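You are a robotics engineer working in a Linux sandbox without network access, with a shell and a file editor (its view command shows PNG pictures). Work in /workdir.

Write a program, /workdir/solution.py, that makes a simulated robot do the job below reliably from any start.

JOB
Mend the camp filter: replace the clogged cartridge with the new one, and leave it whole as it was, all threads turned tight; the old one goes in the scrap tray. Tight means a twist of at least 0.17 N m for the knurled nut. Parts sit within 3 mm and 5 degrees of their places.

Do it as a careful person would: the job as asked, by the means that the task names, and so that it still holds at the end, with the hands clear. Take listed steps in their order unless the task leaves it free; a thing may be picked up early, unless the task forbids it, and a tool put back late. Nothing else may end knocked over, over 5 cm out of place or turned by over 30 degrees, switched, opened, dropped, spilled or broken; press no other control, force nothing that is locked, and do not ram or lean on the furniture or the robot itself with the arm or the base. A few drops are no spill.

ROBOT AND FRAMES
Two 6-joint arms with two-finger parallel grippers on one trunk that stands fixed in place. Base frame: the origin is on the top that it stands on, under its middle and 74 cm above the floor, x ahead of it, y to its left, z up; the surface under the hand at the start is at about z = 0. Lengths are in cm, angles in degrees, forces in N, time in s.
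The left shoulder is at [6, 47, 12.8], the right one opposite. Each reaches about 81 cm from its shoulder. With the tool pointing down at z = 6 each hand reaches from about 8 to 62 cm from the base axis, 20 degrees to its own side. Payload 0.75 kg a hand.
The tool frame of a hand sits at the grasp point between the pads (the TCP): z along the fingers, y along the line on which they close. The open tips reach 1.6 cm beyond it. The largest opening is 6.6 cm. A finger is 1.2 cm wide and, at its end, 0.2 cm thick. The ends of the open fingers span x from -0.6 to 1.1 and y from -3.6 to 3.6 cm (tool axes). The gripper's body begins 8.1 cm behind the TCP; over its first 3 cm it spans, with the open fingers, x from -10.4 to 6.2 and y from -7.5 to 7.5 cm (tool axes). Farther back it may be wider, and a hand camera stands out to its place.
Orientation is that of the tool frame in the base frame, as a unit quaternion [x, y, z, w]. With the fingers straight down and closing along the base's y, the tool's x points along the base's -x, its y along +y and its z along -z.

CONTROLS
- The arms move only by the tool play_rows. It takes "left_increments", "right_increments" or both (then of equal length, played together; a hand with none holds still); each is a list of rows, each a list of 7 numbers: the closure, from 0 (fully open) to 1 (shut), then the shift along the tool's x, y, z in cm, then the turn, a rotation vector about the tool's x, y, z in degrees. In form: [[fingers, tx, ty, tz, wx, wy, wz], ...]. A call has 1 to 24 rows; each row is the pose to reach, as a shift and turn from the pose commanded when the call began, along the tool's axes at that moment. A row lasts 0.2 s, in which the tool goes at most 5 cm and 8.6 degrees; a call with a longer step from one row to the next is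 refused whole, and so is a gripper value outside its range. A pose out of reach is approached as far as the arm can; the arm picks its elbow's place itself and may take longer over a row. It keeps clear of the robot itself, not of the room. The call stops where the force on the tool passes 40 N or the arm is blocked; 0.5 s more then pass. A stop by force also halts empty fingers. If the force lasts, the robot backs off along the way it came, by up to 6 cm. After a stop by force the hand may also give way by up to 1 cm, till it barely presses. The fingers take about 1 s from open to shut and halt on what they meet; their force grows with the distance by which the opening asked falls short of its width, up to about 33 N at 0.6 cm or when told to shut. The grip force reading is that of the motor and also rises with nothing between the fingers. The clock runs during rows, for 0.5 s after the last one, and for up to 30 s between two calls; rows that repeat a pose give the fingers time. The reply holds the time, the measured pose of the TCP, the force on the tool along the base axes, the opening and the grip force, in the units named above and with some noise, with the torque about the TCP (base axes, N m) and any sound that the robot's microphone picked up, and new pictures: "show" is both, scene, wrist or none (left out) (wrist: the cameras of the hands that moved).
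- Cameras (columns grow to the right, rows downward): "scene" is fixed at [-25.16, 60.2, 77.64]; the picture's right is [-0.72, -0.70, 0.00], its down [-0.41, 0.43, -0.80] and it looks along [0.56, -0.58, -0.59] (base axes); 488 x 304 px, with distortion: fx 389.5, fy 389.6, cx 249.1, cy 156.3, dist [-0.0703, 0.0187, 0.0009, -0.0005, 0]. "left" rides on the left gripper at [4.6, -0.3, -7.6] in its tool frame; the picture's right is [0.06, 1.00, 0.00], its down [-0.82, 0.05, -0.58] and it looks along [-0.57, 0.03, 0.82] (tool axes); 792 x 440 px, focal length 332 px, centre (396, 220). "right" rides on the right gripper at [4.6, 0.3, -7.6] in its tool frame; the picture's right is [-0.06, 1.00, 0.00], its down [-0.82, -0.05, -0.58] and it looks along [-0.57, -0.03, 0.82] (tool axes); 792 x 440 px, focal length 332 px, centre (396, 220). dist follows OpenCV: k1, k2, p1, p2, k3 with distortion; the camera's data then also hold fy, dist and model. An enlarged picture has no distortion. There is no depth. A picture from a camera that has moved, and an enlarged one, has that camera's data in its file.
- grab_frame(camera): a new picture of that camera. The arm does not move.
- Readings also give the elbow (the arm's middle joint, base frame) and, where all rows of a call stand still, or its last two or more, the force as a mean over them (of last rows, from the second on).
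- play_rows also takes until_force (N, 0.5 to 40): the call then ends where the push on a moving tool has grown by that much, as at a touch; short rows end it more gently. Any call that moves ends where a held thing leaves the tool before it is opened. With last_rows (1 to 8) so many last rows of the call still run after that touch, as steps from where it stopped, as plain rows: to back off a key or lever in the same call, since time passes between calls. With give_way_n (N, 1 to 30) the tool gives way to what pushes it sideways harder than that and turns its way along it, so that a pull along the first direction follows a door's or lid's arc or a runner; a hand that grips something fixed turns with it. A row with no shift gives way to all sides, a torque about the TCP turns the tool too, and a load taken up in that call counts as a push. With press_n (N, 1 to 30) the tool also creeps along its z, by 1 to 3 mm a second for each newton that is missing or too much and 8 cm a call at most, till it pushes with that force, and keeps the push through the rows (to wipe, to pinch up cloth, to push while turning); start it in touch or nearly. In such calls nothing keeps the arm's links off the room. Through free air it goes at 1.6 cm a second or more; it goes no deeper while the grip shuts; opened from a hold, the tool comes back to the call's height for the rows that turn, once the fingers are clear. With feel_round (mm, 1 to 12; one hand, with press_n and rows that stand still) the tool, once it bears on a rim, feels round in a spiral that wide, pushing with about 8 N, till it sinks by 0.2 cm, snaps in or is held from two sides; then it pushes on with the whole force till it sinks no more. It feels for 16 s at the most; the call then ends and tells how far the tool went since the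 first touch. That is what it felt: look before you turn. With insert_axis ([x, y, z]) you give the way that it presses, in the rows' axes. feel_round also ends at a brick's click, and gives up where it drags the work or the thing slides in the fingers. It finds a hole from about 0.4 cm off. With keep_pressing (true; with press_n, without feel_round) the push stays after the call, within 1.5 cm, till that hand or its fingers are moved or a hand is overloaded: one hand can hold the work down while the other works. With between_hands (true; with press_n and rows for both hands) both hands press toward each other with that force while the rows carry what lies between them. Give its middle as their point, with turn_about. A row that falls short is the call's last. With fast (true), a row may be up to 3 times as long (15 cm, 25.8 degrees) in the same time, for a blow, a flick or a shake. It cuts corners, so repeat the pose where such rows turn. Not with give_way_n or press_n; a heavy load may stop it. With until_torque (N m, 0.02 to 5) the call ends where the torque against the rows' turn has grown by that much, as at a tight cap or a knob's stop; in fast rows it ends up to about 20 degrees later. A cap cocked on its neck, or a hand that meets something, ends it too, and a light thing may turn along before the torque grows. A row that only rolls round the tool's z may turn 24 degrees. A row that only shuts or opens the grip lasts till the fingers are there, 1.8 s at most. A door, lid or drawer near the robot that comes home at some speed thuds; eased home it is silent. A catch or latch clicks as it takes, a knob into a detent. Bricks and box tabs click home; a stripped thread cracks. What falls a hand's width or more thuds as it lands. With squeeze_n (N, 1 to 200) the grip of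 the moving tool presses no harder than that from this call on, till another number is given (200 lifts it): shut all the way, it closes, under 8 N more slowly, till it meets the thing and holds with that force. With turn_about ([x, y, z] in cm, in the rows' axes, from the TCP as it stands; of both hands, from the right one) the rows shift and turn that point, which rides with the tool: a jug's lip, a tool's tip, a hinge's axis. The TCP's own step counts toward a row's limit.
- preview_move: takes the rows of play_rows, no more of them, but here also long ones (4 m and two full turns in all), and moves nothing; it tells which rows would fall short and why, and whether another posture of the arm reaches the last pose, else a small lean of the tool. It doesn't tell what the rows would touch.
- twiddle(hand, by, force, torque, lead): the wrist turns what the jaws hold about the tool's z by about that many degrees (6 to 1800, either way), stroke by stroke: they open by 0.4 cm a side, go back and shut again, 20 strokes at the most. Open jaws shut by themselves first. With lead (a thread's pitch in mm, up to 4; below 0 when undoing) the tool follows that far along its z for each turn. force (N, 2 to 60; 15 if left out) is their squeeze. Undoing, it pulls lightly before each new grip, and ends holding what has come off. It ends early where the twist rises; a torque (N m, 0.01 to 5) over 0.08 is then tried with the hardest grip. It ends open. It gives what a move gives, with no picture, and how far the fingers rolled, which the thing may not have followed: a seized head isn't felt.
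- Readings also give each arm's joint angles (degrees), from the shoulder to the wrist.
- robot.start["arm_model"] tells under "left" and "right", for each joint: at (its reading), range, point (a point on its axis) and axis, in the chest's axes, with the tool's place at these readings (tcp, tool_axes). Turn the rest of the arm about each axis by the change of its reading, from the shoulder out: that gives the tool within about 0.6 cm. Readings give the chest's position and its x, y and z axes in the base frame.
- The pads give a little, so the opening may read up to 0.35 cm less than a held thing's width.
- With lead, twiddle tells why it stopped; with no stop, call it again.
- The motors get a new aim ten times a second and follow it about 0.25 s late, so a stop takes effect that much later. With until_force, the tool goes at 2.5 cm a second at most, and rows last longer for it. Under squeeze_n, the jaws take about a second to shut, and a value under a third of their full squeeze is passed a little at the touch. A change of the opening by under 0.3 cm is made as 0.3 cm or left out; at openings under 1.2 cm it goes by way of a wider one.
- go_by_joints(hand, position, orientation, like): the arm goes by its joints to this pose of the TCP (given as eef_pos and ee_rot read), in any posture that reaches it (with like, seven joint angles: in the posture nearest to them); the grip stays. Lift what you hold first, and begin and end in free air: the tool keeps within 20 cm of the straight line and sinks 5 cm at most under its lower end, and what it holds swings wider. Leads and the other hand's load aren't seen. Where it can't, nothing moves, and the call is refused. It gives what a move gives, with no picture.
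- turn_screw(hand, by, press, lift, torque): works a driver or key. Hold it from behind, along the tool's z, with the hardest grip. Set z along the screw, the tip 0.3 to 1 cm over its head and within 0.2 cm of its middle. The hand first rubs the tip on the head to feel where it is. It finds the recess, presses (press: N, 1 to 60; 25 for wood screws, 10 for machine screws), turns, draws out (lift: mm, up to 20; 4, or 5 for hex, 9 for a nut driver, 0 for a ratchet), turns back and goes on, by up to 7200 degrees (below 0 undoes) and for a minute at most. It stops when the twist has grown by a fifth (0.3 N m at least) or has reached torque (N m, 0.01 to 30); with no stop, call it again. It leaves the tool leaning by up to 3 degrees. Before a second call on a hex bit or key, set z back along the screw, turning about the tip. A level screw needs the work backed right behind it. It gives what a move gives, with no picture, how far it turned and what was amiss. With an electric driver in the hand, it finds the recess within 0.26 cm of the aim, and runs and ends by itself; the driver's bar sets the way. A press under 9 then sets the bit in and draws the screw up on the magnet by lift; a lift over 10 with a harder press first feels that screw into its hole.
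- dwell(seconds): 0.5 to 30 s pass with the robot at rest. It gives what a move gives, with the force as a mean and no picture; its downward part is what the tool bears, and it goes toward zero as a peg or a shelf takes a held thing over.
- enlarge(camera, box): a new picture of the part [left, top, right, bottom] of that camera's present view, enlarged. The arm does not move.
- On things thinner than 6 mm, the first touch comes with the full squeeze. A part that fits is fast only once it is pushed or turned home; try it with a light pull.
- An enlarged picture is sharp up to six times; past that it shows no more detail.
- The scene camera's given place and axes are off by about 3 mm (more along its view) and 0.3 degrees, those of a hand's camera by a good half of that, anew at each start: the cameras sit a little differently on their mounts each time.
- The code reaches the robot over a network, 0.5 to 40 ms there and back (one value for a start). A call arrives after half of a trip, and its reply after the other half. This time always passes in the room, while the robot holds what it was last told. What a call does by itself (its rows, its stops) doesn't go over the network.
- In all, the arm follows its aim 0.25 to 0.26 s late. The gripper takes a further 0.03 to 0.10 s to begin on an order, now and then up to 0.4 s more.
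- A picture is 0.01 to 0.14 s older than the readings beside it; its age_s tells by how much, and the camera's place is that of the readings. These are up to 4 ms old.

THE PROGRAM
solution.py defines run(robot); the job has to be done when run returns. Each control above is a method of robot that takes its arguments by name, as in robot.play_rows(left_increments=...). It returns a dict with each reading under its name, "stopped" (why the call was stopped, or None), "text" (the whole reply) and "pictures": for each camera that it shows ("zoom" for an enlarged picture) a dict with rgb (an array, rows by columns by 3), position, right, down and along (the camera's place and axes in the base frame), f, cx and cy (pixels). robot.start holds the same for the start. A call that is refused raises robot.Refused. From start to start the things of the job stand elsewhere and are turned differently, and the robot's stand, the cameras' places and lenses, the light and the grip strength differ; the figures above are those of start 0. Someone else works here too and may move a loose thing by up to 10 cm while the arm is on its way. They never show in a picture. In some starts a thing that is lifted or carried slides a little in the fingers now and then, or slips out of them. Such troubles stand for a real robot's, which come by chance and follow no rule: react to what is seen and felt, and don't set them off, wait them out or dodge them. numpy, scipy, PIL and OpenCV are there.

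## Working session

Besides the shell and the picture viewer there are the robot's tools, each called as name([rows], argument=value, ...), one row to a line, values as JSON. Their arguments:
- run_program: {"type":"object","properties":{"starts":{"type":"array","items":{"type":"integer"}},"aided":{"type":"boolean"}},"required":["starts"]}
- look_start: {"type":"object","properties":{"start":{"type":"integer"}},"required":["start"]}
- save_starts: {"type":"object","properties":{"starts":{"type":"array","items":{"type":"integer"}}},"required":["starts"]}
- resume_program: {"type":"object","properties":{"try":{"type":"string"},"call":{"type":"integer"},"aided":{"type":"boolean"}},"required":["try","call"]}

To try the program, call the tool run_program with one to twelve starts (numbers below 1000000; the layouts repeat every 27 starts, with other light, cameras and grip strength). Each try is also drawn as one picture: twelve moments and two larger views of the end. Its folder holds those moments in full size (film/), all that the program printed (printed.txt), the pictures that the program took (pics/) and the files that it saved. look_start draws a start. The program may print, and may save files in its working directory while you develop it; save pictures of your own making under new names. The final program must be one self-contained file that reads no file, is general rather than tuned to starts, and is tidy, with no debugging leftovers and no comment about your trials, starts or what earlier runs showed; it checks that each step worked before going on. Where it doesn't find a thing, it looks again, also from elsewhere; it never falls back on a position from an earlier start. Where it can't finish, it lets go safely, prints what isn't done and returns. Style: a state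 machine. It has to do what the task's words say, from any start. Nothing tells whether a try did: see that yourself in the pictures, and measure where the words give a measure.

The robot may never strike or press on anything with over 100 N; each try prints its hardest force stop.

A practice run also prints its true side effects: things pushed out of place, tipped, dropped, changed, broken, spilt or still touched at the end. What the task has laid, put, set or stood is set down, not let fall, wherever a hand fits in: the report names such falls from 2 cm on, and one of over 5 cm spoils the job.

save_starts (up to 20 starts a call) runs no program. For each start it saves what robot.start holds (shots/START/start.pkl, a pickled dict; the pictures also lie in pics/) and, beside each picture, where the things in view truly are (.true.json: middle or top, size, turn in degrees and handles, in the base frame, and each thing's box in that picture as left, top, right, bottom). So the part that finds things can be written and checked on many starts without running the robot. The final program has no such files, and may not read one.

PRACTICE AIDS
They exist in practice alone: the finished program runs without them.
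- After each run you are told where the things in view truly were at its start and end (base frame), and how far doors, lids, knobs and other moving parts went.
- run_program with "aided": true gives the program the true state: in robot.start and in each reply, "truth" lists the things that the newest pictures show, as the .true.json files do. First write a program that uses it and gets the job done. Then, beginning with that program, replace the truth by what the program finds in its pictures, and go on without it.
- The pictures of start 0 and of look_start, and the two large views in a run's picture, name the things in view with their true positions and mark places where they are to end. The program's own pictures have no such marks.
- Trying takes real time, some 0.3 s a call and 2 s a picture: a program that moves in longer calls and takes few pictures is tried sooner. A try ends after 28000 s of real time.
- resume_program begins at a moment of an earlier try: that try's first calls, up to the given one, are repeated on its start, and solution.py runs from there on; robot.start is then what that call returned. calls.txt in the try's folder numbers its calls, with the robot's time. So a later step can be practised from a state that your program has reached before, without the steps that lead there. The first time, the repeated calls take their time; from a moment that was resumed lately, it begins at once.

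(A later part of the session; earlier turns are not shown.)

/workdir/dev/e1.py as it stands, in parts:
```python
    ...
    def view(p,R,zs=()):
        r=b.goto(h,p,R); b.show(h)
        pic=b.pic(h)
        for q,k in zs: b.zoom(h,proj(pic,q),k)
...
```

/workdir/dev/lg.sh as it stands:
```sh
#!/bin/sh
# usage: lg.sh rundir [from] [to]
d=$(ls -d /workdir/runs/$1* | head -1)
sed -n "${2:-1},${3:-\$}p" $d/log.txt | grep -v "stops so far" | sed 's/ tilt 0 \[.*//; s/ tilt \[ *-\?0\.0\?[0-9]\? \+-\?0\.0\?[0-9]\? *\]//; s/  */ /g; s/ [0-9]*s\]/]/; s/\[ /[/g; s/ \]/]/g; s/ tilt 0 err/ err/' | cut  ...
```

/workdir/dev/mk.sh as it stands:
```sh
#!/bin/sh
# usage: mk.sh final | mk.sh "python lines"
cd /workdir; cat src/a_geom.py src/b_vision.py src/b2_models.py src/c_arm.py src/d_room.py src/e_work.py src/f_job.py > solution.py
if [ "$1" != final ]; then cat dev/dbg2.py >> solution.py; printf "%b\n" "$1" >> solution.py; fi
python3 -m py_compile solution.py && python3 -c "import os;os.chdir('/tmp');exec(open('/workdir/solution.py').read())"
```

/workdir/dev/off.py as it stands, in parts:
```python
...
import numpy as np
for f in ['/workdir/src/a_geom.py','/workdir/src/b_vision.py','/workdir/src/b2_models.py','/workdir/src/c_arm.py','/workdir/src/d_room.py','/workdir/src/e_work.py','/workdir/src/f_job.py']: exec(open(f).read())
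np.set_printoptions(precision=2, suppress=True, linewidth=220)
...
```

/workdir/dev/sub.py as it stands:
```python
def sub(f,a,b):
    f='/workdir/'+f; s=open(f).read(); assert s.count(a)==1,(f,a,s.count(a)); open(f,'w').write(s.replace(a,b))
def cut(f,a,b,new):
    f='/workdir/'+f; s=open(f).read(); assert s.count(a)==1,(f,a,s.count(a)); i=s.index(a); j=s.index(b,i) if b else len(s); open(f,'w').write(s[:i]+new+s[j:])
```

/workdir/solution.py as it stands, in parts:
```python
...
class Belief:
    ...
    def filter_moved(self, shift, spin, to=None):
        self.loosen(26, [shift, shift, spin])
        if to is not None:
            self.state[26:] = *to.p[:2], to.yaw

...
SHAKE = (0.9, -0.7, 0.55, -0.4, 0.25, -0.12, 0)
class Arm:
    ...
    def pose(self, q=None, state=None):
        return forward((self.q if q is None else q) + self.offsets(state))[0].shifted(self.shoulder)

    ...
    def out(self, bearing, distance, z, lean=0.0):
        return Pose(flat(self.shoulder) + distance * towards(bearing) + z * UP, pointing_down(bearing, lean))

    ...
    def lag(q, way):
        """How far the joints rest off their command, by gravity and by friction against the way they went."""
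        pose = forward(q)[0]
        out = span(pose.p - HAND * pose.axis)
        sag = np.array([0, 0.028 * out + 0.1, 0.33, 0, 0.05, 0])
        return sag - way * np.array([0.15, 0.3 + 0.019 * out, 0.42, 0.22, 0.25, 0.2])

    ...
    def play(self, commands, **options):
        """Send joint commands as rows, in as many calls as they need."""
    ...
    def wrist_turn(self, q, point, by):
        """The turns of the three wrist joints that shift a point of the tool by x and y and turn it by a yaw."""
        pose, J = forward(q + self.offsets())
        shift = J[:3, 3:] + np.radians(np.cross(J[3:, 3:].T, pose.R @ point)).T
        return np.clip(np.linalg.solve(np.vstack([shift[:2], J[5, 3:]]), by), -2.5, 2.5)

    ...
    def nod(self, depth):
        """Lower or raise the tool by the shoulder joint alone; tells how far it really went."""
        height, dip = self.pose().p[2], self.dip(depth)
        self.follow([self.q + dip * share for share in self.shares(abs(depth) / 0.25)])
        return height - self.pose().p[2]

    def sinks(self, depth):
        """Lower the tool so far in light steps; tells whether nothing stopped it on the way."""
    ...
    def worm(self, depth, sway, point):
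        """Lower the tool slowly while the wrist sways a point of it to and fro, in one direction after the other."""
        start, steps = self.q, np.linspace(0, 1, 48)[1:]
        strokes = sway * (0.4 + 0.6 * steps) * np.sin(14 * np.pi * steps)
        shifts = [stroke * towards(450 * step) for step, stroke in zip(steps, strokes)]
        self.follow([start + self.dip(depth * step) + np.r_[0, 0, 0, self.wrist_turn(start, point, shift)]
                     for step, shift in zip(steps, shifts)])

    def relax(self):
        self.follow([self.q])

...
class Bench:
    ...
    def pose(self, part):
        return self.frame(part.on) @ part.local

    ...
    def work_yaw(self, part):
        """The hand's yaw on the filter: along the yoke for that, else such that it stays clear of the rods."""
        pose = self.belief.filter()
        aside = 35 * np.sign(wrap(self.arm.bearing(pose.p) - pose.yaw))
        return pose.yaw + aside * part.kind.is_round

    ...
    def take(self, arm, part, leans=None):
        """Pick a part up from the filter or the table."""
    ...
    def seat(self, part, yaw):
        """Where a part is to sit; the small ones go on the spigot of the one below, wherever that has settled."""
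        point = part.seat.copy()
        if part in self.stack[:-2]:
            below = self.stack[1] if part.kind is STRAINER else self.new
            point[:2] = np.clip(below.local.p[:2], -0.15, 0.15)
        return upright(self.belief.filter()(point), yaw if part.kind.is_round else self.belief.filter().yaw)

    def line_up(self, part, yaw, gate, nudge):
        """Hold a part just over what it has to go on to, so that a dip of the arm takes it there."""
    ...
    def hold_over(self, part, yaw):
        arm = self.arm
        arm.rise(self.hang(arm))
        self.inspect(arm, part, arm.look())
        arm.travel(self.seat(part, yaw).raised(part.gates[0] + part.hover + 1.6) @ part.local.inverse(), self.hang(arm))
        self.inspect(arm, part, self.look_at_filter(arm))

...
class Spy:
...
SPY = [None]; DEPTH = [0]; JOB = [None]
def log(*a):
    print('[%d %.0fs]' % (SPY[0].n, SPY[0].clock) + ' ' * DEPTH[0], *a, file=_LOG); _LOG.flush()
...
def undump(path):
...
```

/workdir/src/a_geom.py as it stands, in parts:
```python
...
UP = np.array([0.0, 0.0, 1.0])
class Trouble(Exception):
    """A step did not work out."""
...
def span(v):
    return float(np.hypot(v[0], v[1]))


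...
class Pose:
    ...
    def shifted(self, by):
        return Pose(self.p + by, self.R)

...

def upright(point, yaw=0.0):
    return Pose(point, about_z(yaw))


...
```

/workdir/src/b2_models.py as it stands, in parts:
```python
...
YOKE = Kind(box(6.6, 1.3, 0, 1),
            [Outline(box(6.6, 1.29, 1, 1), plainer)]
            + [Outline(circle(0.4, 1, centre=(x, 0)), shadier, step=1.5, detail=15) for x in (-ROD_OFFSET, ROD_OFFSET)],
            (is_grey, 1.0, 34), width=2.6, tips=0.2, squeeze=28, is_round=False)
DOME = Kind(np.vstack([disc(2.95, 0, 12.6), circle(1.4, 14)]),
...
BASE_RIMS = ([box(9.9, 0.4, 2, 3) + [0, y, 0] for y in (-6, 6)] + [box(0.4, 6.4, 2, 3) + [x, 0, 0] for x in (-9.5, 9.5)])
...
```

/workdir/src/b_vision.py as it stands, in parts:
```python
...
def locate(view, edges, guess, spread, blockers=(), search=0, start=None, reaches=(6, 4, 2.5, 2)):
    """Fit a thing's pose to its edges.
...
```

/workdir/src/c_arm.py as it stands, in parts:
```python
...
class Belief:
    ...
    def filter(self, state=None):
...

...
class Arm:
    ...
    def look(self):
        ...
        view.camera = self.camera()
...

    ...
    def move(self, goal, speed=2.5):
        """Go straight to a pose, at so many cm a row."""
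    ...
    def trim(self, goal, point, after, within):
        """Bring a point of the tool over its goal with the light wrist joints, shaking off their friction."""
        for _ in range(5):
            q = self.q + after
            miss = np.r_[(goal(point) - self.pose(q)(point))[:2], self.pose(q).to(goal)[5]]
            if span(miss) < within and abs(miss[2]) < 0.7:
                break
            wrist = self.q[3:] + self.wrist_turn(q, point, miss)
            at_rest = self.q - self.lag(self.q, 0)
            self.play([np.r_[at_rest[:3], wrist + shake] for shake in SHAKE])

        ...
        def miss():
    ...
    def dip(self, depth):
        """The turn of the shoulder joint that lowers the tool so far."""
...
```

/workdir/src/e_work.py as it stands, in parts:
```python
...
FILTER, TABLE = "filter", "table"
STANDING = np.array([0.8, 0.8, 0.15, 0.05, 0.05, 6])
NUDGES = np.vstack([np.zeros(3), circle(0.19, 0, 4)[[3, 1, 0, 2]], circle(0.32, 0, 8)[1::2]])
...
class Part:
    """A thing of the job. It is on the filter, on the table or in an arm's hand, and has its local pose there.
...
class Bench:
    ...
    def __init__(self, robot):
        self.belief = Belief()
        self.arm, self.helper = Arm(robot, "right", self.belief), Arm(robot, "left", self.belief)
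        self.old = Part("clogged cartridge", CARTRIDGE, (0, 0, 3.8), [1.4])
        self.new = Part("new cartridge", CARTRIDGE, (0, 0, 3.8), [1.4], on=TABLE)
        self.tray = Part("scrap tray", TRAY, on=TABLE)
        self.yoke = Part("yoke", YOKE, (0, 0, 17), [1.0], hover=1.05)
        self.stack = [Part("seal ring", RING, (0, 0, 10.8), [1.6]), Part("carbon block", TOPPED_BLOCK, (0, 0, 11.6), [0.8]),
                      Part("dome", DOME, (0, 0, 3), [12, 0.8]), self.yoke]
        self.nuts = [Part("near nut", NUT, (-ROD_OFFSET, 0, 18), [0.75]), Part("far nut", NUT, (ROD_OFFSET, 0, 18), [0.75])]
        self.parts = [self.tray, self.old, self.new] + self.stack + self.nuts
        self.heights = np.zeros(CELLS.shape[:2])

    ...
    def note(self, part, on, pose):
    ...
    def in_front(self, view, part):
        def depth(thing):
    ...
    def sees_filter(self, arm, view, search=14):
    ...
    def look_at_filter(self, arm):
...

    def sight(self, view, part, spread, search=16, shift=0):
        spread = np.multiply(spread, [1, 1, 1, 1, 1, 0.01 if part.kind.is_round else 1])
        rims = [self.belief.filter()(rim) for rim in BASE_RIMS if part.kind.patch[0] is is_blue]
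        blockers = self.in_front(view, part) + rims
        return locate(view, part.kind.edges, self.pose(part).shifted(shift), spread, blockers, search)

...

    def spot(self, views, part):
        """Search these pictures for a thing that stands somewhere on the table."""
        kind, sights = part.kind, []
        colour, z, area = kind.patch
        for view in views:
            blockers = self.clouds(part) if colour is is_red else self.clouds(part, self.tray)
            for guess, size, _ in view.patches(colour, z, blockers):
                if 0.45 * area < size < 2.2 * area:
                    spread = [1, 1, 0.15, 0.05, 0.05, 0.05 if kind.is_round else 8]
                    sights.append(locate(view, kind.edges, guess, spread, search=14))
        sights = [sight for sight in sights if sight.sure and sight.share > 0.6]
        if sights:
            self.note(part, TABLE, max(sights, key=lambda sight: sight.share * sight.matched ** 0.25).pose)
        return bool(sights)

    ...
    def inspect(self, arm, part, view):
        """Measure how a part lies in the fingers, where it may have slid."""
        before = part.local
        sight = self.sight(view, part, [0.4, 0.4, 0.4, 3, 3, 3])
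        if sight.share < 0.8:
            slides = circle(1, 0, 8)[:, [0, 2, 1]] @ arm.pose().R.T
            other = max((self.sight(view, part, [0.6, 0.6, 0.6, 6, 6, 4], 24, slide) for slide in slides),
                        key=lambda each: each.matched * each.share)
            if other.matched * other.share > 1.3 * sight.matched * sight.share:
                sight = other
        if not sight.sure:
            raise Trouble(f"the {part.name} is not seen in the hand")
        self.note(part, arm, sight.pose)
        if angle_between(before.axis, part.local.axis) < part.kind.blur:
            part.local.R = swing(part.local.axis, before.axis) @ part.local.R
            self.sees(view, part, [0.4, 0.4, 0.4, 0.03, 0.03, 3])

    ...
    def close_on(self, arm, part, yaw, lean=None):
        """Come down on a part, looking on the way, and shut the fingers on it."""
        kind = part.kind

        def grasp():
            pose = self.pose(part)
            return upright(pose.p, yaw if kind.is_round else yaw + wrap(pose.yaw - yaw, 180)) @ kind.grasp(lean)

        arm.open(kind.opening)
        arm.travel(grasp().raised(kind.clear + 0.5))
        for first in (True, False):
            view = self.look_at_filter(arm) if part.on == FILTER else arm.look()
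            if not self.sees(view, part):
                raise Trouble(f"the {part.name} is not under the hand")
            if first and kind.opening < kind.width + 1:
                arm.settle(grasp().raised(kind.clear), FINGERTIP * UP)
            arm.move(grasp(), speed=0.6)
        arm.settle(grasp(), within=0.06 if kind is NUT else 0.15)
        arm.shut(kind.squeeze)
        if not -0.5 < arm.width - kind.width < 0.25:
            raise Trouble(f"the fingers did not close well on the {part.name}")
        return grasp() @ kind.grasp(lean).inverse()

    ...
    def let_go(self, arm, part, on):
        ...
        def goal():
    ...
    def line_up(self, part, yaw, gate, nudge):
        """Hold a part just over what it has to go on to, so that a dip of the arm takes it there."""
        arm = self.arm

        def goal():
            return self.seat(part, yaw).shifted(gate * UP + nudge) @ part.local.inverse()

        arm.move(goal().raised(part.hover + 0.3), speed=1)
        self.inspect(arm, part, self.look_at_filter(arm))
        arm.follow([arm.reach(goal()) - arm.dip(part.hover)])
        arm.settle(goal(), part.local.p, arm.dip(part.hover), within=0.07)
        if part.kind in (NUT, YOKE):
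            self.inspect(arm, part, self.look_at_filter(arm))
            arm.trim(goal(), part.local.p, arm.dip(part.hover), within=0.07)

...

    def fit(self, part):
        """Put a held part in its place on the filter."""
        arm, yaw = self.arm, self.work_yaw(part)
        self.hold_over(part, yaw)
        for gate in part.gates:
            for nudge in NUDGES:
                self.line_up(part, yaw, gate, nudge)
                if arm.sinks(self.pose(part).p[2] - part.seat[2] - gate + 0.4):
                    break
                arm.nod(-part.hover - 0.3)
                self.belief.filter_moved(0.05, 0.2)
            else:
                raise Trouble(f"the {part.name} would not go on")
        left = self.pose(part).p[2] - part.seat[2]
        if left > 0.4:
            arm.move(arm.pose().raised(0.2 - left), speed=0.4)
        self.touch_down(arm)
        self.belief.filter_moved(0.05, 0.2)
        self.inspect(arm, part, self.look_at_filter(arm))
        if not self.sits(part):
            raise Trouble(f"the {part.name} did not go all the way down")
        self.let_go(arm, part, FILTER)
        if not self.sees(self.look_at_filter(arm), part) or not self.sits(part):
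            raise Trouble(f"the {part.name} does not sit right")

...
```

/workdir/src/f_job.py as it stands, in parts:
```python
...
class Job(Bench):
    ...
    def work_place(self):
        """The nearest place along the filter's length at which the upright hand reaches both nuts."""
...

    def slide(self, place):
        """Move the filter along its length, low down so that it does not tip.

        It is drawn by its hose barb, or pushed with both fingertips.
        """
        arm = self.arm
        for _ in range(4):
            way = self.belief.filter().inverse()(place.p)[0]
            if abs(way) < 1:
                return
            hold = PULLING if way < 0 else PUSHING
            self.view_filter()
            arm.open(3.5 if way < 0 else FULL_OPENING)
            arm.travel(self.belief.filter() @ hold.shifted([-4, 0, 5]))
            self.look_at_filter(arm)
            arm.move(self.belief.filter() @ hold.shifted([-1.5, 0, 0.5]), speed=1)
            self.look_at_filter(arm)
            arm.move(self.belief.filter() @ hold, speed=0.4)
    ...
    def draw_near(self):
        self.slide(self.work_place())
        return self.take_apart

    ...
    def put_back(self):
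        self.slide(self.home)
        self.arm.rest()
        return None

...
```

```bash
cd /workdir && grep RESULT runs/031_start2/log.txt; tail -5 runs/031_start2/log.txt | cut -c1-200
```

```text
[693 857s] RESULT [0, 0, 0] 0.35 True ['0.90', 'w 0.90>0.74', '0.39']
[703 868s] RESULT [0, 0, 0] 0.7 True ['0.57']
[725 906s] RESULT [0, -0.15, 0] 0.35 True ['1.61', 'w 1.61>1.43', '0.94', 'w 0.93>0.82', '0.36']
[749 949s] RESULT [0, -0.15, 0] 0.7 False ['1.56', 'w 1.67>1.63', '1.55', 'w 1.56>1.61', '1.53']
[773 990s] RESULT [0.15, 0, 0] 0.35 True ['1.56', 'w 1.56>1.55', '0.86', 'w 0.87>0.83', '0.31']
[795 1029s] RESULT [0.15, 0, 0] 0.7 False ['1.56', 'w 1.64>1.65', '1.58', 'w 1.59>1.62', '1.60']
[811 1054s] RESULT [-0.15, 0, 0] 0.35 True ['1.71', 'w 1.73>1.70', '0.56']
[820 1063s] RESULT [-0.15, 0, 0] 0.7 True ['0.52']
[846 1107s] RESULT [0, 0.15, 0] 0.35 False ['1.51', 'w 1.52>1.56', '1.51', 'w 1.52>1.46', '0.89']
[864 1134s] RESULT [0, 0.15, 0] 0.7 True ['0.84', 'w 0.85>0.78', '0.30']
[890 1178s] RESULT [0, 0.3, 0] 0.35 True ['0.85', 'w 0.92>0.85', '0.77', 'w 0.85>0.62', '0.45']
[916 1222s] RESULT [0, 0.3, 0] 0.7 False ['1.62', 'w 1.63>1.59', '1.61', 'w 1.66>1.60', '1.55']
[939 1262s] RESULT [0.3, 0, 0] 0.35 True ['1.75', 'w 1.91>1.82', '1.54', 'w 1.55>1.40', '0.55']
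[963 1302s] RESULT [0.3, 0, 0] 0.7 False ['1.55', 'w 1.56>1.63', '1.57', 'w 1.59>1.51', '1.46']
[984 1339s] RESULT [-0.2, -0.2, 0] 0.35 False ['1.55', 'w 1.56>1.56', '1.53', 'w 1.53>1.56', '1.49']
[1013 1389s] RESULT [-0.2, -0.2, 0] 0.7 False ['1.56', 'w 1.56>1.57', '1.55', 'w 1.56>1.59', '1.51']
[1006 1374s] nod 0.45 -> 0.04 z 20.11 F [-8.9, -14.7, -1.7]
[1008 1376s] nod -0.15 -> -0.01 z 20.14 F [1.8, 2.7, -6.1]
[1012 1388s] nod 0.45 -> 0.05 z 20.11 F [-9.6, -15.1, -1.3]
[1013 1389s] RESULT [-0.2, -0.2, 0] 0.7 False ['1.56', 'w 1.56>1.57', '1.55', 'w 1.56>1.59', '1.51']
[1014 1390s] nod -0.89 -> -0.76 z 20.85 F [5.1, 7.5, -4.0]
```

```bash
cd /workdir && cat > dev/x3.py <<'EOF'

def centre(arm, point):
    """feel the walls"""
    at_rest = arm.q - arm.lag(arm.q, 0); out = []
    for axis, size in ((0, 0.55), (1, 0.55), (2, 3.5), (0, 0.55)):
        start = arm.q.copy(); ends = []
        for sign in (1, -1):
            w = start[3:] + arm.wrist_turn(start, point, np.eye(3)[axis] * size * sign)
            arm.play([np.r_[at_rest[:3], w]] * 2); ends.append(arm.q.copy())
        mid = np.mean(ends, 0)
        arm.play([np.r_[at_rest[:3], mid[3:] + 0.4 * s] for s in SHAKE])
        d = arm.pose(ends[0])(point) - arm.pose(ends[1])(point); m = arm.pose(mid)(point) - arm.pose(start)(point)
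        out.append('%.2f/%.2f' % ((d[axis], m[axis]) if axis < 2 else (ends[0][5] - ends[1][5], mid[5] - start[5])))
    return out
def experiment(job):
    arm, part = job.arm, job.yoke
    job.take(arm, part); yaw = job.work_yaw(part)
    job.hold_over(part, yaw)
    def h(): return job.pose(part).p[2] - part.seat[2]
    for nudge in ([0,0,0],[0,-.07,0],[.07,0,0],[-.15,0,0],[0,.2,0],[0,0,0],[.05,.05,0]):
        for kind, sway in (('worm', 0.25), ('feel', 0.3)):
            job.line_up(part, yaw, 1.0, np.array(nudge, float))
            res = []
            ok = arm.sinks(h() - 0.6); res.append('%.2f' % h())
            for k in range(4):
                if ok: break
                on_tips = h() < 1.2
                arm.nod(-0.4); a = h()
                if kind == 'feel' and on_tips:
                    res.append(centre(arm, part.local.p))
                else:
                    arm.worm(0.7, sway, part.local.p); arm.relax(); res.append('w %.2f>%.2f' % (a, h()))
                ok = h() < 0.6 or arm.sinks(h() - 0.6); res.append('%.2f' % h())
            log('RESULT', nudge, kind, sway, ok, res)
            arm.nod(h() - 2.4)
            job.belief.filter_moved(0.05, 0.2)
def run(robot):
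    SPY[0] = Spy(robot); job, state = undump('/workdir/runs/030_start2/s0660_put_together.pk'); JOB[0] = job
    try: experiment(job)
    except Exception: log(traceback.format_exc())
EOF
dev/mk.sh "KEEP=False" && cat dev/x3.py >> solution.py
```

```text
(no output)
```

resume_program(try="030_start2", call=660, aided=true)

```text
start 2: the program ran to its end; ended at 1371 s after 392 calls; force stops 0; side effects: wf base was pushed out of place; wf yoke is still touched; picture: runs/032_start2/film.png
truly, at the start (base frame, cm): new cartridge middle [32.2, -15.5, 4.3], turned -122.0 degrees; seal ring middle [32.0, 5.0, 11.2], turned -90.0 degrees; carbon block middle [32.0, 5.0, 13.2], turned -90.0 degrees; strainer disc middle [32.0, 5.0, 14.5], turned -90.0 degrees; filter dome middle [32.0, 5.0, 10.0], turned -90.0 degrees; yoke bar middle [32.0, 5.0, 17.5], turned -90.0 degrees; knurled nut middle [32.0, 10.2, 18.8], turned -90.0 degrees; knurled nut middle [32.0, -0.2, 18.8], turned -90.0 degrees; clogged cartridge middle [32.0, 5.0, 8.1], turned -90.0 degrees; scrap top [33.0, 32.0, 0.4], turned -90.0 degrees; scrap tray middle [33.0, 32.0, 1.3], turned -90.0 degrees; filter base middle [32.0, 5.0, 9.4], turned -90.0 degrees; filter leaflet middle [57.4, 27.6, 13.3], turned -84.0 degrees
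truly, at the end (base frame, cm): strainer disc middle [31.8, -9.2, 14.5], turned -97.0 degrees; filter dome middle [31.7, -9.1, 10.0], turned -96.0 degrees; yoke bar middle [31.1, -10.3, 20.0], turned -96.0 degrees; knurled nut middle [27.5, -30.3, 0.9], turned -45.0 degrees; knurled nut middle [15.3, -4.1, 0.9], turned -44.0 degrees; clogged cartridge middle [32.8, 32.1, 4.7], turned -46.0 degrees; scrap top [33.0, 32.0, 0.4], turned -90.0 degrees; filter base middle [31.8, -9.1, 9.4], turned -95.0 degrees; scrap tray middle [33.0, 32.0, 1.3], turned -90.0 degrees; filter leaflet middle [57.4, 27.6, 13.3], turned -84.0 degrees
```

```bash
cd /workdir && grep RESULT runs/032_start2/log.txt; tail -2 runs/032_start2/log.txt | cut -c1-200
```

```text
[695 860s] RESULT [0, 0, 0] worm 0.25 True ['0.87', 'w 1.18>0.67', '0.23']
[722 892s] RESULT [0, 0, 0] feel 0.3 True ['0.85', ['0.22/-0.06', '0.22/0.11', '-2.28/0.15', '0.22/-0.03'], '0.04']
[733 904s] RESULT [0, -0.07, 0] worm 0.25 True ['0.55']
[765 944s] RESULT [0, -0.07, 0] feel 0.3 True ['0.87', ['0.23/-0.01', '0.23/0.06', '-2.30/-0.12', '0.27/0.01'], '0.35']
[777 958s] RESULT [0.07, 0, 0] worm 0.25 True ['0.57']
[809 1003s] RESULT [0.07, 0, 0] feel 0.3 True ['1.70', 'w 1.89>1.57', '0.99', ['0.22/0.01', '0.19/0.02', '-2.81/-0.17', '0.29/0.02'], '0.27']
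[819 1015s] RESULT [-0.15, 0, 0] worm 0.25 True ['0.57']
[834 1035s] RESULT [-0.15, 0, 0] feel 0.3 True ['0.25']
[853 1065s] RESULT [0, 0.2, 0] worm 0.25 True ['1.03', 'w 1.34>1.08', '0.20']
[898 1119s] RESULT [0, 0.2, 0] feel 0.3 True ['0.81', ['0.23/-0.02', '0.20/0.09', '-2.23/-0.08', '0.37/-0.04'], '1.00', ['0.22/0.08', '0.27/0.07', '-2.04/-0.03', '0.25/0.07'], '0.36']
[938 1195s] RESULT [0, 0, 0] worm 0.25 False ['1.64', 'w 2.02>1.87', '1.76', 'w 2.01>1.94', '1.88', 'w 2.15>1.87', '1.82', 'w 2.28>2.04', '1.81']
[976 1265s] RESULT [0, 0, 0] feel 0.3 False ['1.70', 'w 2.07>1.71', '1.57', 'w 1.90>1.79', '1.74', 'w 2.16>1.76', '1.75', 'w 2.12>1.82', '1.59']
[991 1284s] RESULT [0.05, 0.05, 0] worm 0.25 True ['0.38']
[1051 1370s] RESULT [0.05, 0.05, 0] feel 0.3 False ['0.91', ['0.25/-0.05', '0.31/0.07', '-2.00/-0.20', '0.17/0.01'], '1.06', ['0.54/-0.04', '0.93/-0.15', '-4.61/-0.12', '0.73/-0.03'], '1.71', 'w 2.01>1.98', '1.88', 'w 2.30>2.18', '2.05']
[1051 1370s] RESULT [0.05, 0.05, 0] feel 0.3 False ['0.91', ['0.25/-0.05', '0.31/0.07', '-2.00/-0.20', '0.17/0.01'], '1.06', ['0.54/-0.04', '0.93/-0.15', '-4.61/-0.12', '0.73/-0.03'], '1.71', 'w 2.01>
[1052 1371s] nod -0.35 -> -0.22 z 20.89 F [2.8, 3.5, -5.5]
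```

```bash
cd /workdir && n=$(grep -n "^\[898 " runs/032_start2/log.txt | head -1 | cut -d: -f1); dev/lg.sh 032_start2 $n $((n+52)) | cut -c1-140
```

```text
[898] nod 0.45 -> 0.50 z 19.06 F [-1.8, -4.9, 0.1]
[898] RESULT [0, 0.2, 0] feel 0.3 True ['0.81', ['0.23/-0.02', '0.20/0.09', '-2.23/-0.08', '0.37/-0.04'], '1.00', ['0.22/0.08', '0.27/0.07',
[899] nod -2.04 -> -1.89 z 20.95 F [3.5, 3.8, -6.1]
[899] line_up yoke 83.28 1.00 [0. 0. 0.]
[901] filter r True 115/1.00 F [33.48 -9.1] 83.5 err [1.58 0.] -0.5
[901] sees yoke True 158/0.67 [-0.02 0.08 1.77] tilt [0.17 0.13] true [32.1, -9.0, 20.0] tilt 3 err [1.53 0.51 -0.18] yaw err -0.6
[904] settled [-0.04 -0.03 0.18] [-0.6 0.29 -0.03]
[905] filter r True 118/1.00 F [33.48 -9.1] 83.6 err [1.58 0.] -0.4
[905] sees yoke True 153/0.65 [-0.05 0.08 1.8] tilt [-0.6 -0.59] true [31.9, -9.7, 19.9] tilt 4 err [1.56 0.56 -0.17] yaw err -0.4
[907] nod 0.45 -> 0.49 z 20.71 F [-8.9, -13.9, -7.6]
[908] nod 0.45 -> 0.19 z 20.52 F [-8.9, -12.3, -3.3]
[909] nod 0.45 -> 0.21 z 20.31 F [-8.2, -13.8, -2.8]
[910] nod 0.45 -> 0.04 z 20.27 F [-9.2, -14.6, -2.6]
[912] nod -0.40 -> -0.38 z 20.82 F [5.8, 8.3, -2.0]
[916] nod 0.45 -> 0.30 z 20.36 F [-5.3, -9.3, -2.1]
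[917] nod 0.45 -> 0.02 z 20.34 F [-8.5, -12.5, -2.7]
[919] nod -0.40 -> -0.26 z 20.81 F [3.1, 2.2, -6.0]
[923] nod 0.45 -> 0.31 z 20.42 F [-6.8, -10.5, -4.1]
[924] nod 0.45 -> -0.02 z 20.44 F [-6.1, -11.2, -1.4]
[926] nod -0.40 -> -0.27 z 20.94 F [4.3, 5.0, -4.1]
[930] nod 0.45 -> 0.13 z 20.53 F [-7.5, -11.7, -1.1]
[932] nod -0.40 -> -0.45 z 21.06 F [7.6, 11.8, 0.5]
[936] nod 0.45 -> 0.22 z 20.60 F [-5.2, -6.6, 1.4]
[937] nod 0.45 -> 0.10 z 20.51 F [-6.8, -11.7, -0.9]
[938] RESULT [0, 0, 0] worm 0.25 False ['1.64', 'w 2.02>1.87', '1.76', 'w 2.01>1.94', '1.88', 'w 2.15>1.87', '1.82', 'w 2.28>2.04', '1.81']
[939] nod -0.59 -> -0.44 z 21.03 F [3.6, 6.3, -5.6]
[939] line_up yoke 83.28 1.00 [0. 0. 0.]
[941] filter r True 119/1.00 F [33.48 -9.1] 83.6 err [1.58 0.] -0.4
[941] sees yoke True 132/0.56 [-0.15 0.07 1.8] tilt [0.31 0.04] true [31.9, -9.5, 20.0] tilt 4 err [1.58 0.64 -0.2] yaw err -0.5
[942] settled [0.03 -0.03 0.05] [-0.49 0.07 -0.05]
[943] filter r True 120/1.00 F [33.48 -9.1] 83.6 err [1.58 0.] -0.4
[943] sees yoke True 120/0.51 [-0.07 0.08 1.74] tilt [-0.8 -0.66] true [31.9, -9.8, 19.8] tilt 5 err [1.62 0.53 -0.14] yaw err -0.6
[945] nod 0.45 -> 0.43 z 20.67 F [-7.6, -11.0, -3.6]
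[946] nod 0.45 -> 0.16 z 20.51 F [-10.2, -14.6, -3.7]
[947] nod 0.45 -> 0.06 z 20.44 F [-6.8, -10.0, 0.5]
[949] nod -0.40 -> -0.36 z 20.80 F [2.1, 1.9, -5.9]
[953] nod 0.45 -> 0.14 z 20.30 F [-5.2, -5.6, 2.9]
[954] nod 0.45 -> 0.02 z 20.28 F [-8.7, -13.5, -2.8]
[956] nod -0.40 -> -0.32 z 20.63 F [3.7, 5.0, -5.2]
[960] nod 0.45 -> 0.21 z 20.32 F [-7.6, -10.4, -1.5]
[961] nod 0.45 -> 0.04 z 20.28 F [-7.5, -10.3, -1.9]
[963] nod -0.40 -> -0.42 z 20.90 F [4.1, 4.8, -4.4]
[967] nod 0.45 -> 0.18 z 20.31 F [-10.2, -15.6, -4.7]
[968] nod 0.45 -> 0.04 z 20.27 F [-7.6, -12.4, -0.1]
[970] nod -0.40 -> -0.37 z 20.85 F [5.0, 5.9, -3.1]
[974] nod 0.45 -> 0.15 z 20.40 F [-7.5, -10.0, -1.4]
[975] nod 0.45 -> 0.10 z 20.30 F [-6.1, -10.5, -0.1]
[976] RESULT [0, 0, 0] feel 0.3 False ['1.70', 'w 2.07>1.71', '1.57', 'w 1.90>1.79', '1.74', 'w 2.16>1.76', '1.75', 'w 2.12>1.82', '1.59']
[977] nod -0.81 -> -0.67 z 20.99 F [2.7, 3.5, -6.3]
[977] line_up yoke 83.28 1.00 [0.05 0.05 0.]
[979] filter r True 120/1.00 F [33.49 -9.1] 83.6 err [1.59 0.] -0.4
[979] inspect yoke [0.28 0.07 1.72] [0.09 0.01 -1.] true [32.0, -9.5, 20.0] tilt 5 err [1.57 0.14 -0.2] yaw err -0.2
[980] settled [0.01 -0.03 0.08] [0.12 -0.18 -0.03]
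```

```bash
cd /workdir && cat dev/t17.py | head -40; cat dev/t16.py; ls runs/030_start2/*.pkl | wc -l
```

```text
sys_argv=__import__('sys').argv; __import__('sys').argv=sys_argv[:1]
exec(open('/workdir/dev/t16.py').read())
import re
def deeper(inside,outside): return np.where(blueness(inside)>0.06,np.where(blueness(outside)>0.16,np.nan,(blueness(inside)-blueness(outside))/0.09),0)
models={'old':DOME.edges,
 'a':[Outline(disc(1.4,12.6,14),deeper,step=2),Outline(disc(2.95,0,12.6,0.05),dimmer,between(-1,12.5),step=4)],
 'b':[Outline(disc(1.4,13.2,14),deeper,step=2),Outline(disc(2.95,0,12.6,0.05),dimmer,between(-1,12.5),step=4)],
 'c':[Outline(disc(1.4,13.5,14),deeper,step=2),Outline(disc(2.95,0,12.4,0.05),dimmer,step=4)]}
res={k:[] for k in models}
for run in sorted(glob.glob('runs/030*')):
    ns=sorted(set(int(m.group(1)) for m in re.finditer(r'\[(\d+) \d+s\] +sees dome',open(run+'/log.txt').read())))[:17]
    for n in ns:
        v=vl(run[5:],n); on,p,R=v.parts['dome']; P=Pose(p,R); T=v.truth.get('filter dome')
        for k,e in models.items():
            s=locate(v,e,P,[.5,.5,.15,.05,.05,.05] if on!='right' else [.4,.4,.4,.05,.05,.05],search=16)
            res[k].append((on,s.matched,s.share,*(s.pose.p-P.p)))
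for on in ('filter','table','right'):
  for k in models:
    a=np.array([r[1:] for r in res[k] if r[0]==on]); print(on,k,len(a),'matched',np.percentile(a[:,0],[0,10,50]),'share',np.percentile(a[:,1],[0,10,50]),'dz',a[:,4].mean().round(2),a[:,4].std().round(2),'dxy',np.hypot(a[:,2],a[:,3]).mean().round(2))
v=vl('030_start14',464); on,p,R=v.parts['dome']; P=Pose(p,R)
c=v.project(P([0,0,14])); 
for d in ([0,0],[0,28],[0,38],[0,45],[0,-40],[0,-52],[0,-62],[48,0],[60,0]): print(d, blueness(v.colours((c+d)[None,None]))[0,0].round(2), end=' ')
exec(open('/workdir/dev/off.py').read())
KN={'seal ring':RING,'new cartridge':CARTRIDGE,'clogged cartridge':CARTRIDGE,'dome':DOME,'yoke':YOKE,'carbon block':TOPPED_BLOCK,'near nut':NUT,'far nut':NUT,'scrap tray':TRAY}
def vl(run,n): return load(glob.glob('runs/%s/v%04d_*.pkl'%(run,int(n)))[0])
def show(a,size=600):
    run,n,name=a.split(':'); v=vl(run,n)
    if name=='F':
        P=upright([*v.filter[:2],0],v.filter[2]); e=BASE.edges+ROD_EDGES+[x.shifted([s*ROD_OFFSET,0,18]) for s in (-1,1) for x in NUT.edges]; im=draw(v,e,P)
    else:
        on,p,R=v.parts[name]; P=Pose(p,R); s=locate(v,KN[name].edges,P,[.8,.8,.15,.05,.05,.05],search=16); print(a,s.matched,s.share,s.pose.p-P.p); im=draw(v,KN[name].edges,s.pose,s)
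    im=cv2.resize(im,None,fx=size/im.shape[1],fy=size/im.shape[1],interpolation=cv2.INTER_AREA); cv2.putText(im,a[4:],(4,14),0,.45,(255,0,255),1); return im
if __name__=='__main__' and len(sys.argv)>1: sheet([show(a,760) for a in sys.argv[1:]],2)
241
```

```bash
cd /workdir && cat > /tmp/ed2.py <<'EOF'
import sys; sys.path.insert(0,'/workdir/dev')
from sub import *
sub('src/a_geom.py','''def upright(point, yaw=0.0):''','''def covariance(spread, R):
    """The covariance of a nudge whose standard deviations are given along and about these axes."""
    axes = np.kron(np.eye(2), R) * spread
    return axes @ axes.T


def upright(point, yaw=0.0):''')
sub('src/b2_models.py','width=2.6, tips=0.2, squeeze=28, is_round=False)','width=2.6, tips=0.2, squeeze=28, blur=0.8, is_round=False)')
cut('src/e_work.py','''    def sight(self''','''    def spot(self''','''    def sight(self, view, part, spread, search=1.0, shift=0):
        """Fit a part's pose. spread is along its own axes; search tells by how many cm it may be off."""
        pose = self.pose(part).shifted(shift)
        spread = np.multiply(spread, [1, 1, 1, 1, 1, 0.01] if part.kind.is_round else [1, 1, 1, 0.1, 1, 1])
        rims = [self.belief.filter()(rim) for rim in BASE_RIMS if part.kind.patch[0] is is_blue]
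        pixels = int(np.clip(search * view.f / view.depth(pose(part.kind.patch[1] * UP)), 14, 45))
        return locate(view, part.kind.edges, pose, covariance(spread, pose.R), self.in_front(view, part) + rims, pixels)

    def sees(self, view, part, spread=STANDING, share=0.0, search=1.0):
        """Refine a thing's pose from a picture, if it is there."""
        sight = self.sight(view, part, spread, search)
        seen = sight.sure and sight.share > share
        if seen:
            self.note(part, part.on, sight.pose)
        return seen

''')
sub('src/e_work.py','sight = self.sight(view, part, [0.4, 0.4, 0.4, 3, 3, 3])','sight = self.sight(view, part, [0.4, 0.4, 0.4, 3, 3, 3], 0.5)')
sub('src/e_work.py','[0.6, 0.6, 0.6, 6, 6, 4], 24, slide)','[0.6, 0.6, 0.6, 6, 6, 4], 0.7, slide)')
sub('src/e_work.py','self.sees(view, part, [0.4, 0.4, 0.4, 0.03, 0.03, 3])','self.sees(view, part, [0.4, 0.4, 0.4, 0.03, 0.03, 3], search=0)')
sub('src/e_work.py','Part("yoke", YOKE, (0, 0, 17), [1.0], hover=1.05)','Part("yoke", YOKE, (0, 0, 17), [1.3], hover=0.8)')
sub('src/e_work.py','''            arm.trim(goal(), part.local.p, arm.dip(part.hover), within=0.07)''','''            arm.trim(goal(), part.local.p, arm.dip(part.hover), within=0.05)''')
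sub('src/c_arm.py','if span(miss) < within and abs(miss[2]) < 0.7:','if span(miss) < within and abs(miss[2]) < 8 * within:')
cut('src/e_work.py','''    def fit(self, part):''','''        left = self.pose''','''    def passes(self, part, gate):
        """Lower a part that is lined up over a gate, and work it through where it catches."""
        arm, level = self.arm, part.seat[2] + gate - min(0.7, gate / 2)
        for _ in range(2):
            if arm.sinks(self.pose(part).p[2] - level):
                return True
            arm.nod(-0.4)
            arm.worm(0.7, 0.25, part.local.p)
            arm.relax()
        return arm.sinks(self.pose(part).p[2] - level)

    def fit(self, part):
        """Put a held part in its place on the filter."""
        arm, yaw = self.arm, self.work_yaw(part)
        self.hold_over(part, yaw)
        for gate in part.gates:
            for nudge in 0.7 * NUDGES[[0, 0, 1, 2, 3, 4]]:
                self.line_up(part, yaw, gate, nudge)
                if self.passes(part, gate):
                    break
                arm.nod(self.pose(part).p[2] - part.seat[2] - gate - part.hover - 0.3)
                self.belief.filter_moved(0.1, 0.5)
            else:
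                raise Trouble(f"the {part.name} would not go on")
''')
sub('src/e_work.py','''        self.let_go(arm, part, FILTER)
''','''        self.let_go(arm, part, FILTER)
        part.local.p[2] = part.seat[2]
''')
sub('src/e_work.py','STANDING = np.array([0.8, 0.8, 0.15, 0.05, 0.05, 6])','STANDING = np.array([0.8, 0.8, 0.1, 0.05, 0.05, 6])')
EOF
python3 /tmp/ed2.py; grep -h "sees" runs/030_start18/log.txt | grep "cartridge" | cut -c1-150 | sed -n 1,30p
```

```text
[50 56s]   sees new cartridge True 78/0.93 [17.63 -7.82 -0.12] tilt [0.01 0.03] true [17.1, -7.7, 4.3] tilt 0 err [ 0.53 -0.11 -0.12]
[54 60s]   sees new cartridge True 116/0.73 [17.69 -7.75  0.11] tilt [0.01 0.06] true [17.1, -7.7, 4.3] tilt 0 err [ 0.59 -0.04  0.11]
[56 62s]   sees new cartridge True 135/0.70 [17.7  -7.73  0.18] tilt [0.02 0.11] true [17.1, -7.7, 4.3] tilt 0 err [ 0.6  -0.02  0.18]
[61 68s]  sees new cartridge True 90/0.56 [ 0.37 -0.02  6.36] tilt [-0.13 -0.16] true [17.1, -7.7, 5.3] tilt 0 err [ 0.66 -0.07  0.13]
[65 76s]  sees new cartridge True 121/0.66 [ 0.37 -0.01  6.37] tilt [0.15 0.08] true [48.5, -37.7, 7.5] tilt 0 err [ 0.49 -0.13  0.14]
[71 82s]  sees new cartridge True 137/0.78 [ 48.9  -37.81   0.11] tilt [0.02 0.  ] true [48.5, -37.7, 4.3] tilt 0 err [ 0.4  -0.11  0.11]
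[362 496s]   sees clogged cartridge True 82/0.84 [0.02 0.02 3.66] tilt [-0.01 -0.01] true [27.0, -6.4, 8.1] tilt 0 err [ 0.91 -0.01 -0.14]
[364 498s]   sees clogged cartridge True 129/0.80 [-0.    0.03  3.67] tilt [-0.    0.01] true [27.0, -6.4, 8.1] tilt 0 err [ 0.9  -0.02 -0.13]
[368 502s]  sees clogged cartridge True 127/0.84 [0.39 0.1  6.63] tilt [-0.05 -0.03] true [27.0, -6.4, 10.1] tilt 0 err [ 0.9  -0.05 -0.13]
[372 509s]  sees clogged cartridge True 150/0.82 [0.39 0.09 6.62] tilt [-0.09  0.27] true [15.1, 8.9, 7.8] tilt 0 err [ 1.02  0.06 -0.21]
[379 517s]  sees clogged cartridge True 156/0.91 [16.11  8.87 -0.21] tilt [0.   0.02] true [15.1, 8.8, 4.3] tilt 0 err [ 1.01  0.07 -0.21]
[385 528s]   sees clogged cartridge True 74/0.88 [15.73  8.55 -0.05] tilt [0.01 0.01] true [15.1, 8.8, 4.3] tilt 0 err [ 0.63 -0.25 -0.05]
[389 532s]   sees clogged cartridge True 177/0.90 [15.87  8.55  0.08] tilt [ 0.01 -0.04] true [15.1, 8.8, 4.3] tilt 0 err [ 0.77 -0.25  0.08]
[391 534s]   sees clogged cartridge True 215/0.94 [15.87  8.53  0.08] tilt [ 0.01 -0.09] true [15.1, 8.8, 4.3] tilt 0 err [ 0.77 -0.28  0.08]
[395 538s]  sees clogged cartridge True 149/0.92 [ 1.33 -0.01  6.07] tilt [-0.02 -0.31] true [15.1, 8.9, 5.1] tilt 0 err [ 0.8  -0.32  0.11]
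[403 549s]  sees clogged cartridge True 158/0.98 [ 1.33 -0.01  6.08] tilt [ 0.3  -0.01] true [27.9, 27.1, 8.2] tilt 1 err [ 0.56 -0.09  0.06]
[410 556s]  sees clogged cartridge True 182/0.92 [28.52 27.04  0.51] tilt [ 0.03 -0.03] true [28.0, 27.1, 4.7] tilt 0 err [ 0.52 -0.07  0.11]
[414 562s]   sees new cartridge True 78/0.91 [ 49.16 -37.92  -0.23] tilt [0.04 0.01] true [48.5, -37.7, 4.3] tilt 0 err [ 0.66 -0.22 -0.23]
[418 566s]   sees new cartridge True 158/0.87 [ 49.15 -38.    -0.2 ] tilt [0.06 0.01] true [48.5, -37.7, 4.3] tilt 0 err [ 0.65 -0.3  -0.2 ]
[420 568s]   sees new cartridge True 183/0.76 [ 49.14 -38.    -0.17] tilt [0.1  0.02] true [48.5, -37.7, 4.3] tilt 0 err [ 0.65 -0.3  -0.17]
[424 572s]  sees new cartridge True 131/0.74 [0.26 0.06 6.46] tilt [0.03 0.03] true [48.4, -37.5, 5.4] tilt 0 err [ 0.74 -0.33 -0.2 ]
[426 574s]  sees new cartridge True 134/0.76 [0.26 0.06 6.47] tilt [-0.11  0.03] true [48.5, -37.5, 25.3] tilt 0 err [ 0.71 -0.33 -0.18]
[429 580s]  sees new cartridge True 112/0.66 [0.28 0.06 6.45] tilt [0.01 0.01] true [27.1, -6.4, 11.5] tilt 0 err [ 0.93 -0.02 -0.12]
[431 581s]   sees new cartridge True 95/0.63 [0.31 0.11 6.38] tilt [0.05 0.05] true [27.1, -6.4, 10.2] tilt 0 err [ 0.87 -0.02 -0.09]
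[438 587s]  sees new cartridge True 93/0.63 [0.32 0.11 6.37] tilt [0.27 0.85] true [27.1, -6.4, 8.1] tilt 1 err [ 0.88 -0.01 -0.04]
[441 590s]  sees new cartridge True 74/0.76 [-0.13  0.01  4.33] tilt [0.06 0.05] true [27.1, -6.4, 8.1] tilt 0 err [ 0.82 -0.15  0.53]
[457 608s]   sees new cartridge True 78/0.80 [-0.14  0.03  4.44] tilt [0.1  0.09] true [27.1, -6.4, 8.1] tilt 0 err [ 0.8  -0.15  0.64]
[459 610s]   sees new cartridge True 105/0.67 [-0.13  0.02  4.14] tilt [0.1 0.1] true [27.1, -6.4, 8.1] tilt 0 err [ 0.8  -0.14  0.34]
[463 614s]  sees new cartridge True 85/0.58 [0.23 0.11 6.66] tilt [-0.1   0.01] true [27.0, -6.4, 10.0] tilt 0 err [ 0.86 -0.   -0.04]
[465 616s]  sees new cartridge True 113/0.75 [0.21 0.08 6.71] tilt [-0.17 -0.12] true [27.0, -6.3, 25.2] tilt 0 err [ 0.96 -0.08 -0.12]
```

```bash
cd /workdir && grep -h TROUBLE runs/030_start16/log.txt runs/030_start1/log.txt runs/030_start14/log.txt | cut -c1-160; grep -h "REFUSED\|ROBOT" runs/030*/log.txt | sed 's/^\[[0-9]* [0-9]*s\] *//' | cut -c1-170 | sed 's/[0-9.]\+/N/g' | sort | uniq -c | sort -rn | head -12; n=$(grep -n "STATE put_back" runs/030_start14/log.txt runs/030_start20/log.txt | head -3); echo $n
```

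```text
[243 331s] !! TROUBLE the right arm was stopped: stopped in row 9 (right hand): the held thing left the tool; the commanded pose is now the measured one play < 
[610 766s] !! TROUBLE the far nut is nowhere to be seen find < take < start_nuts
[641 795s] !! TROUBLE the far nut is nowhere to be seen find < take < start_nuts
[671 822s] !! TROUBLE the far nut is nowhere to be seen find < take < start_nuts
[702 851s] !! TROUBLE the far nut is nowhere to be seen find < take < start_nuts
[391 535s] !! TROUBLE the seal ring is not under the hand close_on < take < put_together
[405 554s] !! TROUBLE there is no room for the hand at the seal ring take < put_together
[432 583s] !! TROUBLE there is no room for the hand at the seal ring take < put_together
[459 610s] !! TROUBLE there is no room for the hand at the seal ring take < put_together
[252 334s] !! TROUBLE the dome did not stay where it was put set_down < park < take_apart
[464 582s] !! TROUBLE the dome is not under the hand close_on < take < put_together
[482 601s] !! TROUBLE the dome is not under the hand close_on < take < put_together
[499 618s] !! TROUBLE the dome is not under the hand close_on < take < put_together
[517 637s] !! TROUBLE the dome is not under the hand close_on < take < put_together
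      1 ROBOT: play_rows stopped in row N (right hand): the held thing left the tool; the commanded pose is now the measured one ['stopped in row N (right hand): the held thing l
      1 ROBOT: play_rows stopped in row N (right hand): the held thing left the tool; the commanded pose is now the measured one ['heard: thud', 'stopped in row N (right hand): t
runs/030_start20/log.txt:526:[813 1064s] == STATE put_back 17:15:39
```

```bash
cd /workdir && cat > /tmp/ed3.py <<'EOF'
import sys; sys.path.insert(0,'/workdir/dev')
from sub import *
sub('src/e_work.py','STANDING = np.array([0.8, 0.8, 0.1, 0.05, 0.05, 6])','STANDING, SEATED = [0.8, 0.8, 0.15, 0.05, 0.05, 6], [0.5, 0.5, 0.04, 0.05, 0.05, 6]')
sub('src/e_work.py','''spread=STANDING, share=0.0, search=1.0):
        """Refine a thing's pose from a picture, if it is there."""
        sight = self.sight(view, part, spread, search)''','''spread=None, share=0.0, search=1.0):
        """Refine a thing's pose from a picture, if it is there."""
        sight = self.sight(view, part, spread or (SEATED if part.on == FILTER else STANDING), search)''')
sub('src/e_work.py','''        part.local.p[2] = part.seat[2]
''','''        part.local.p[2] = part.seat[2] - 0.1
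''')
sub('src/f_job.py','''    def slide(self, place):''','''    def slide(self, place, within):''')
sub('src/f_job.py','if abs(way) < 1:\n                return','if abs(way) < within:\n                return')
sub('src/f_job.py','''            self.look_at_filter(arm)
            arm.move(self.belief.filter() @ hold, speed=0.4)''','''            self.sees_filter(arm, arm.look())
            arm.move(self.belief.filter() @ hold, speed=0.4)''')
sub('src/f_job.py','self.slide(self.work_place())','self.slide(self.work_place(), within=1)')
sub('src/f_job.py','self.slide(self.home)','self.slide(self.home, within=1.5)')
EOF
python3 /tmp/ed3.py; dev/mk.sh ""
```

```text
(no output)
```

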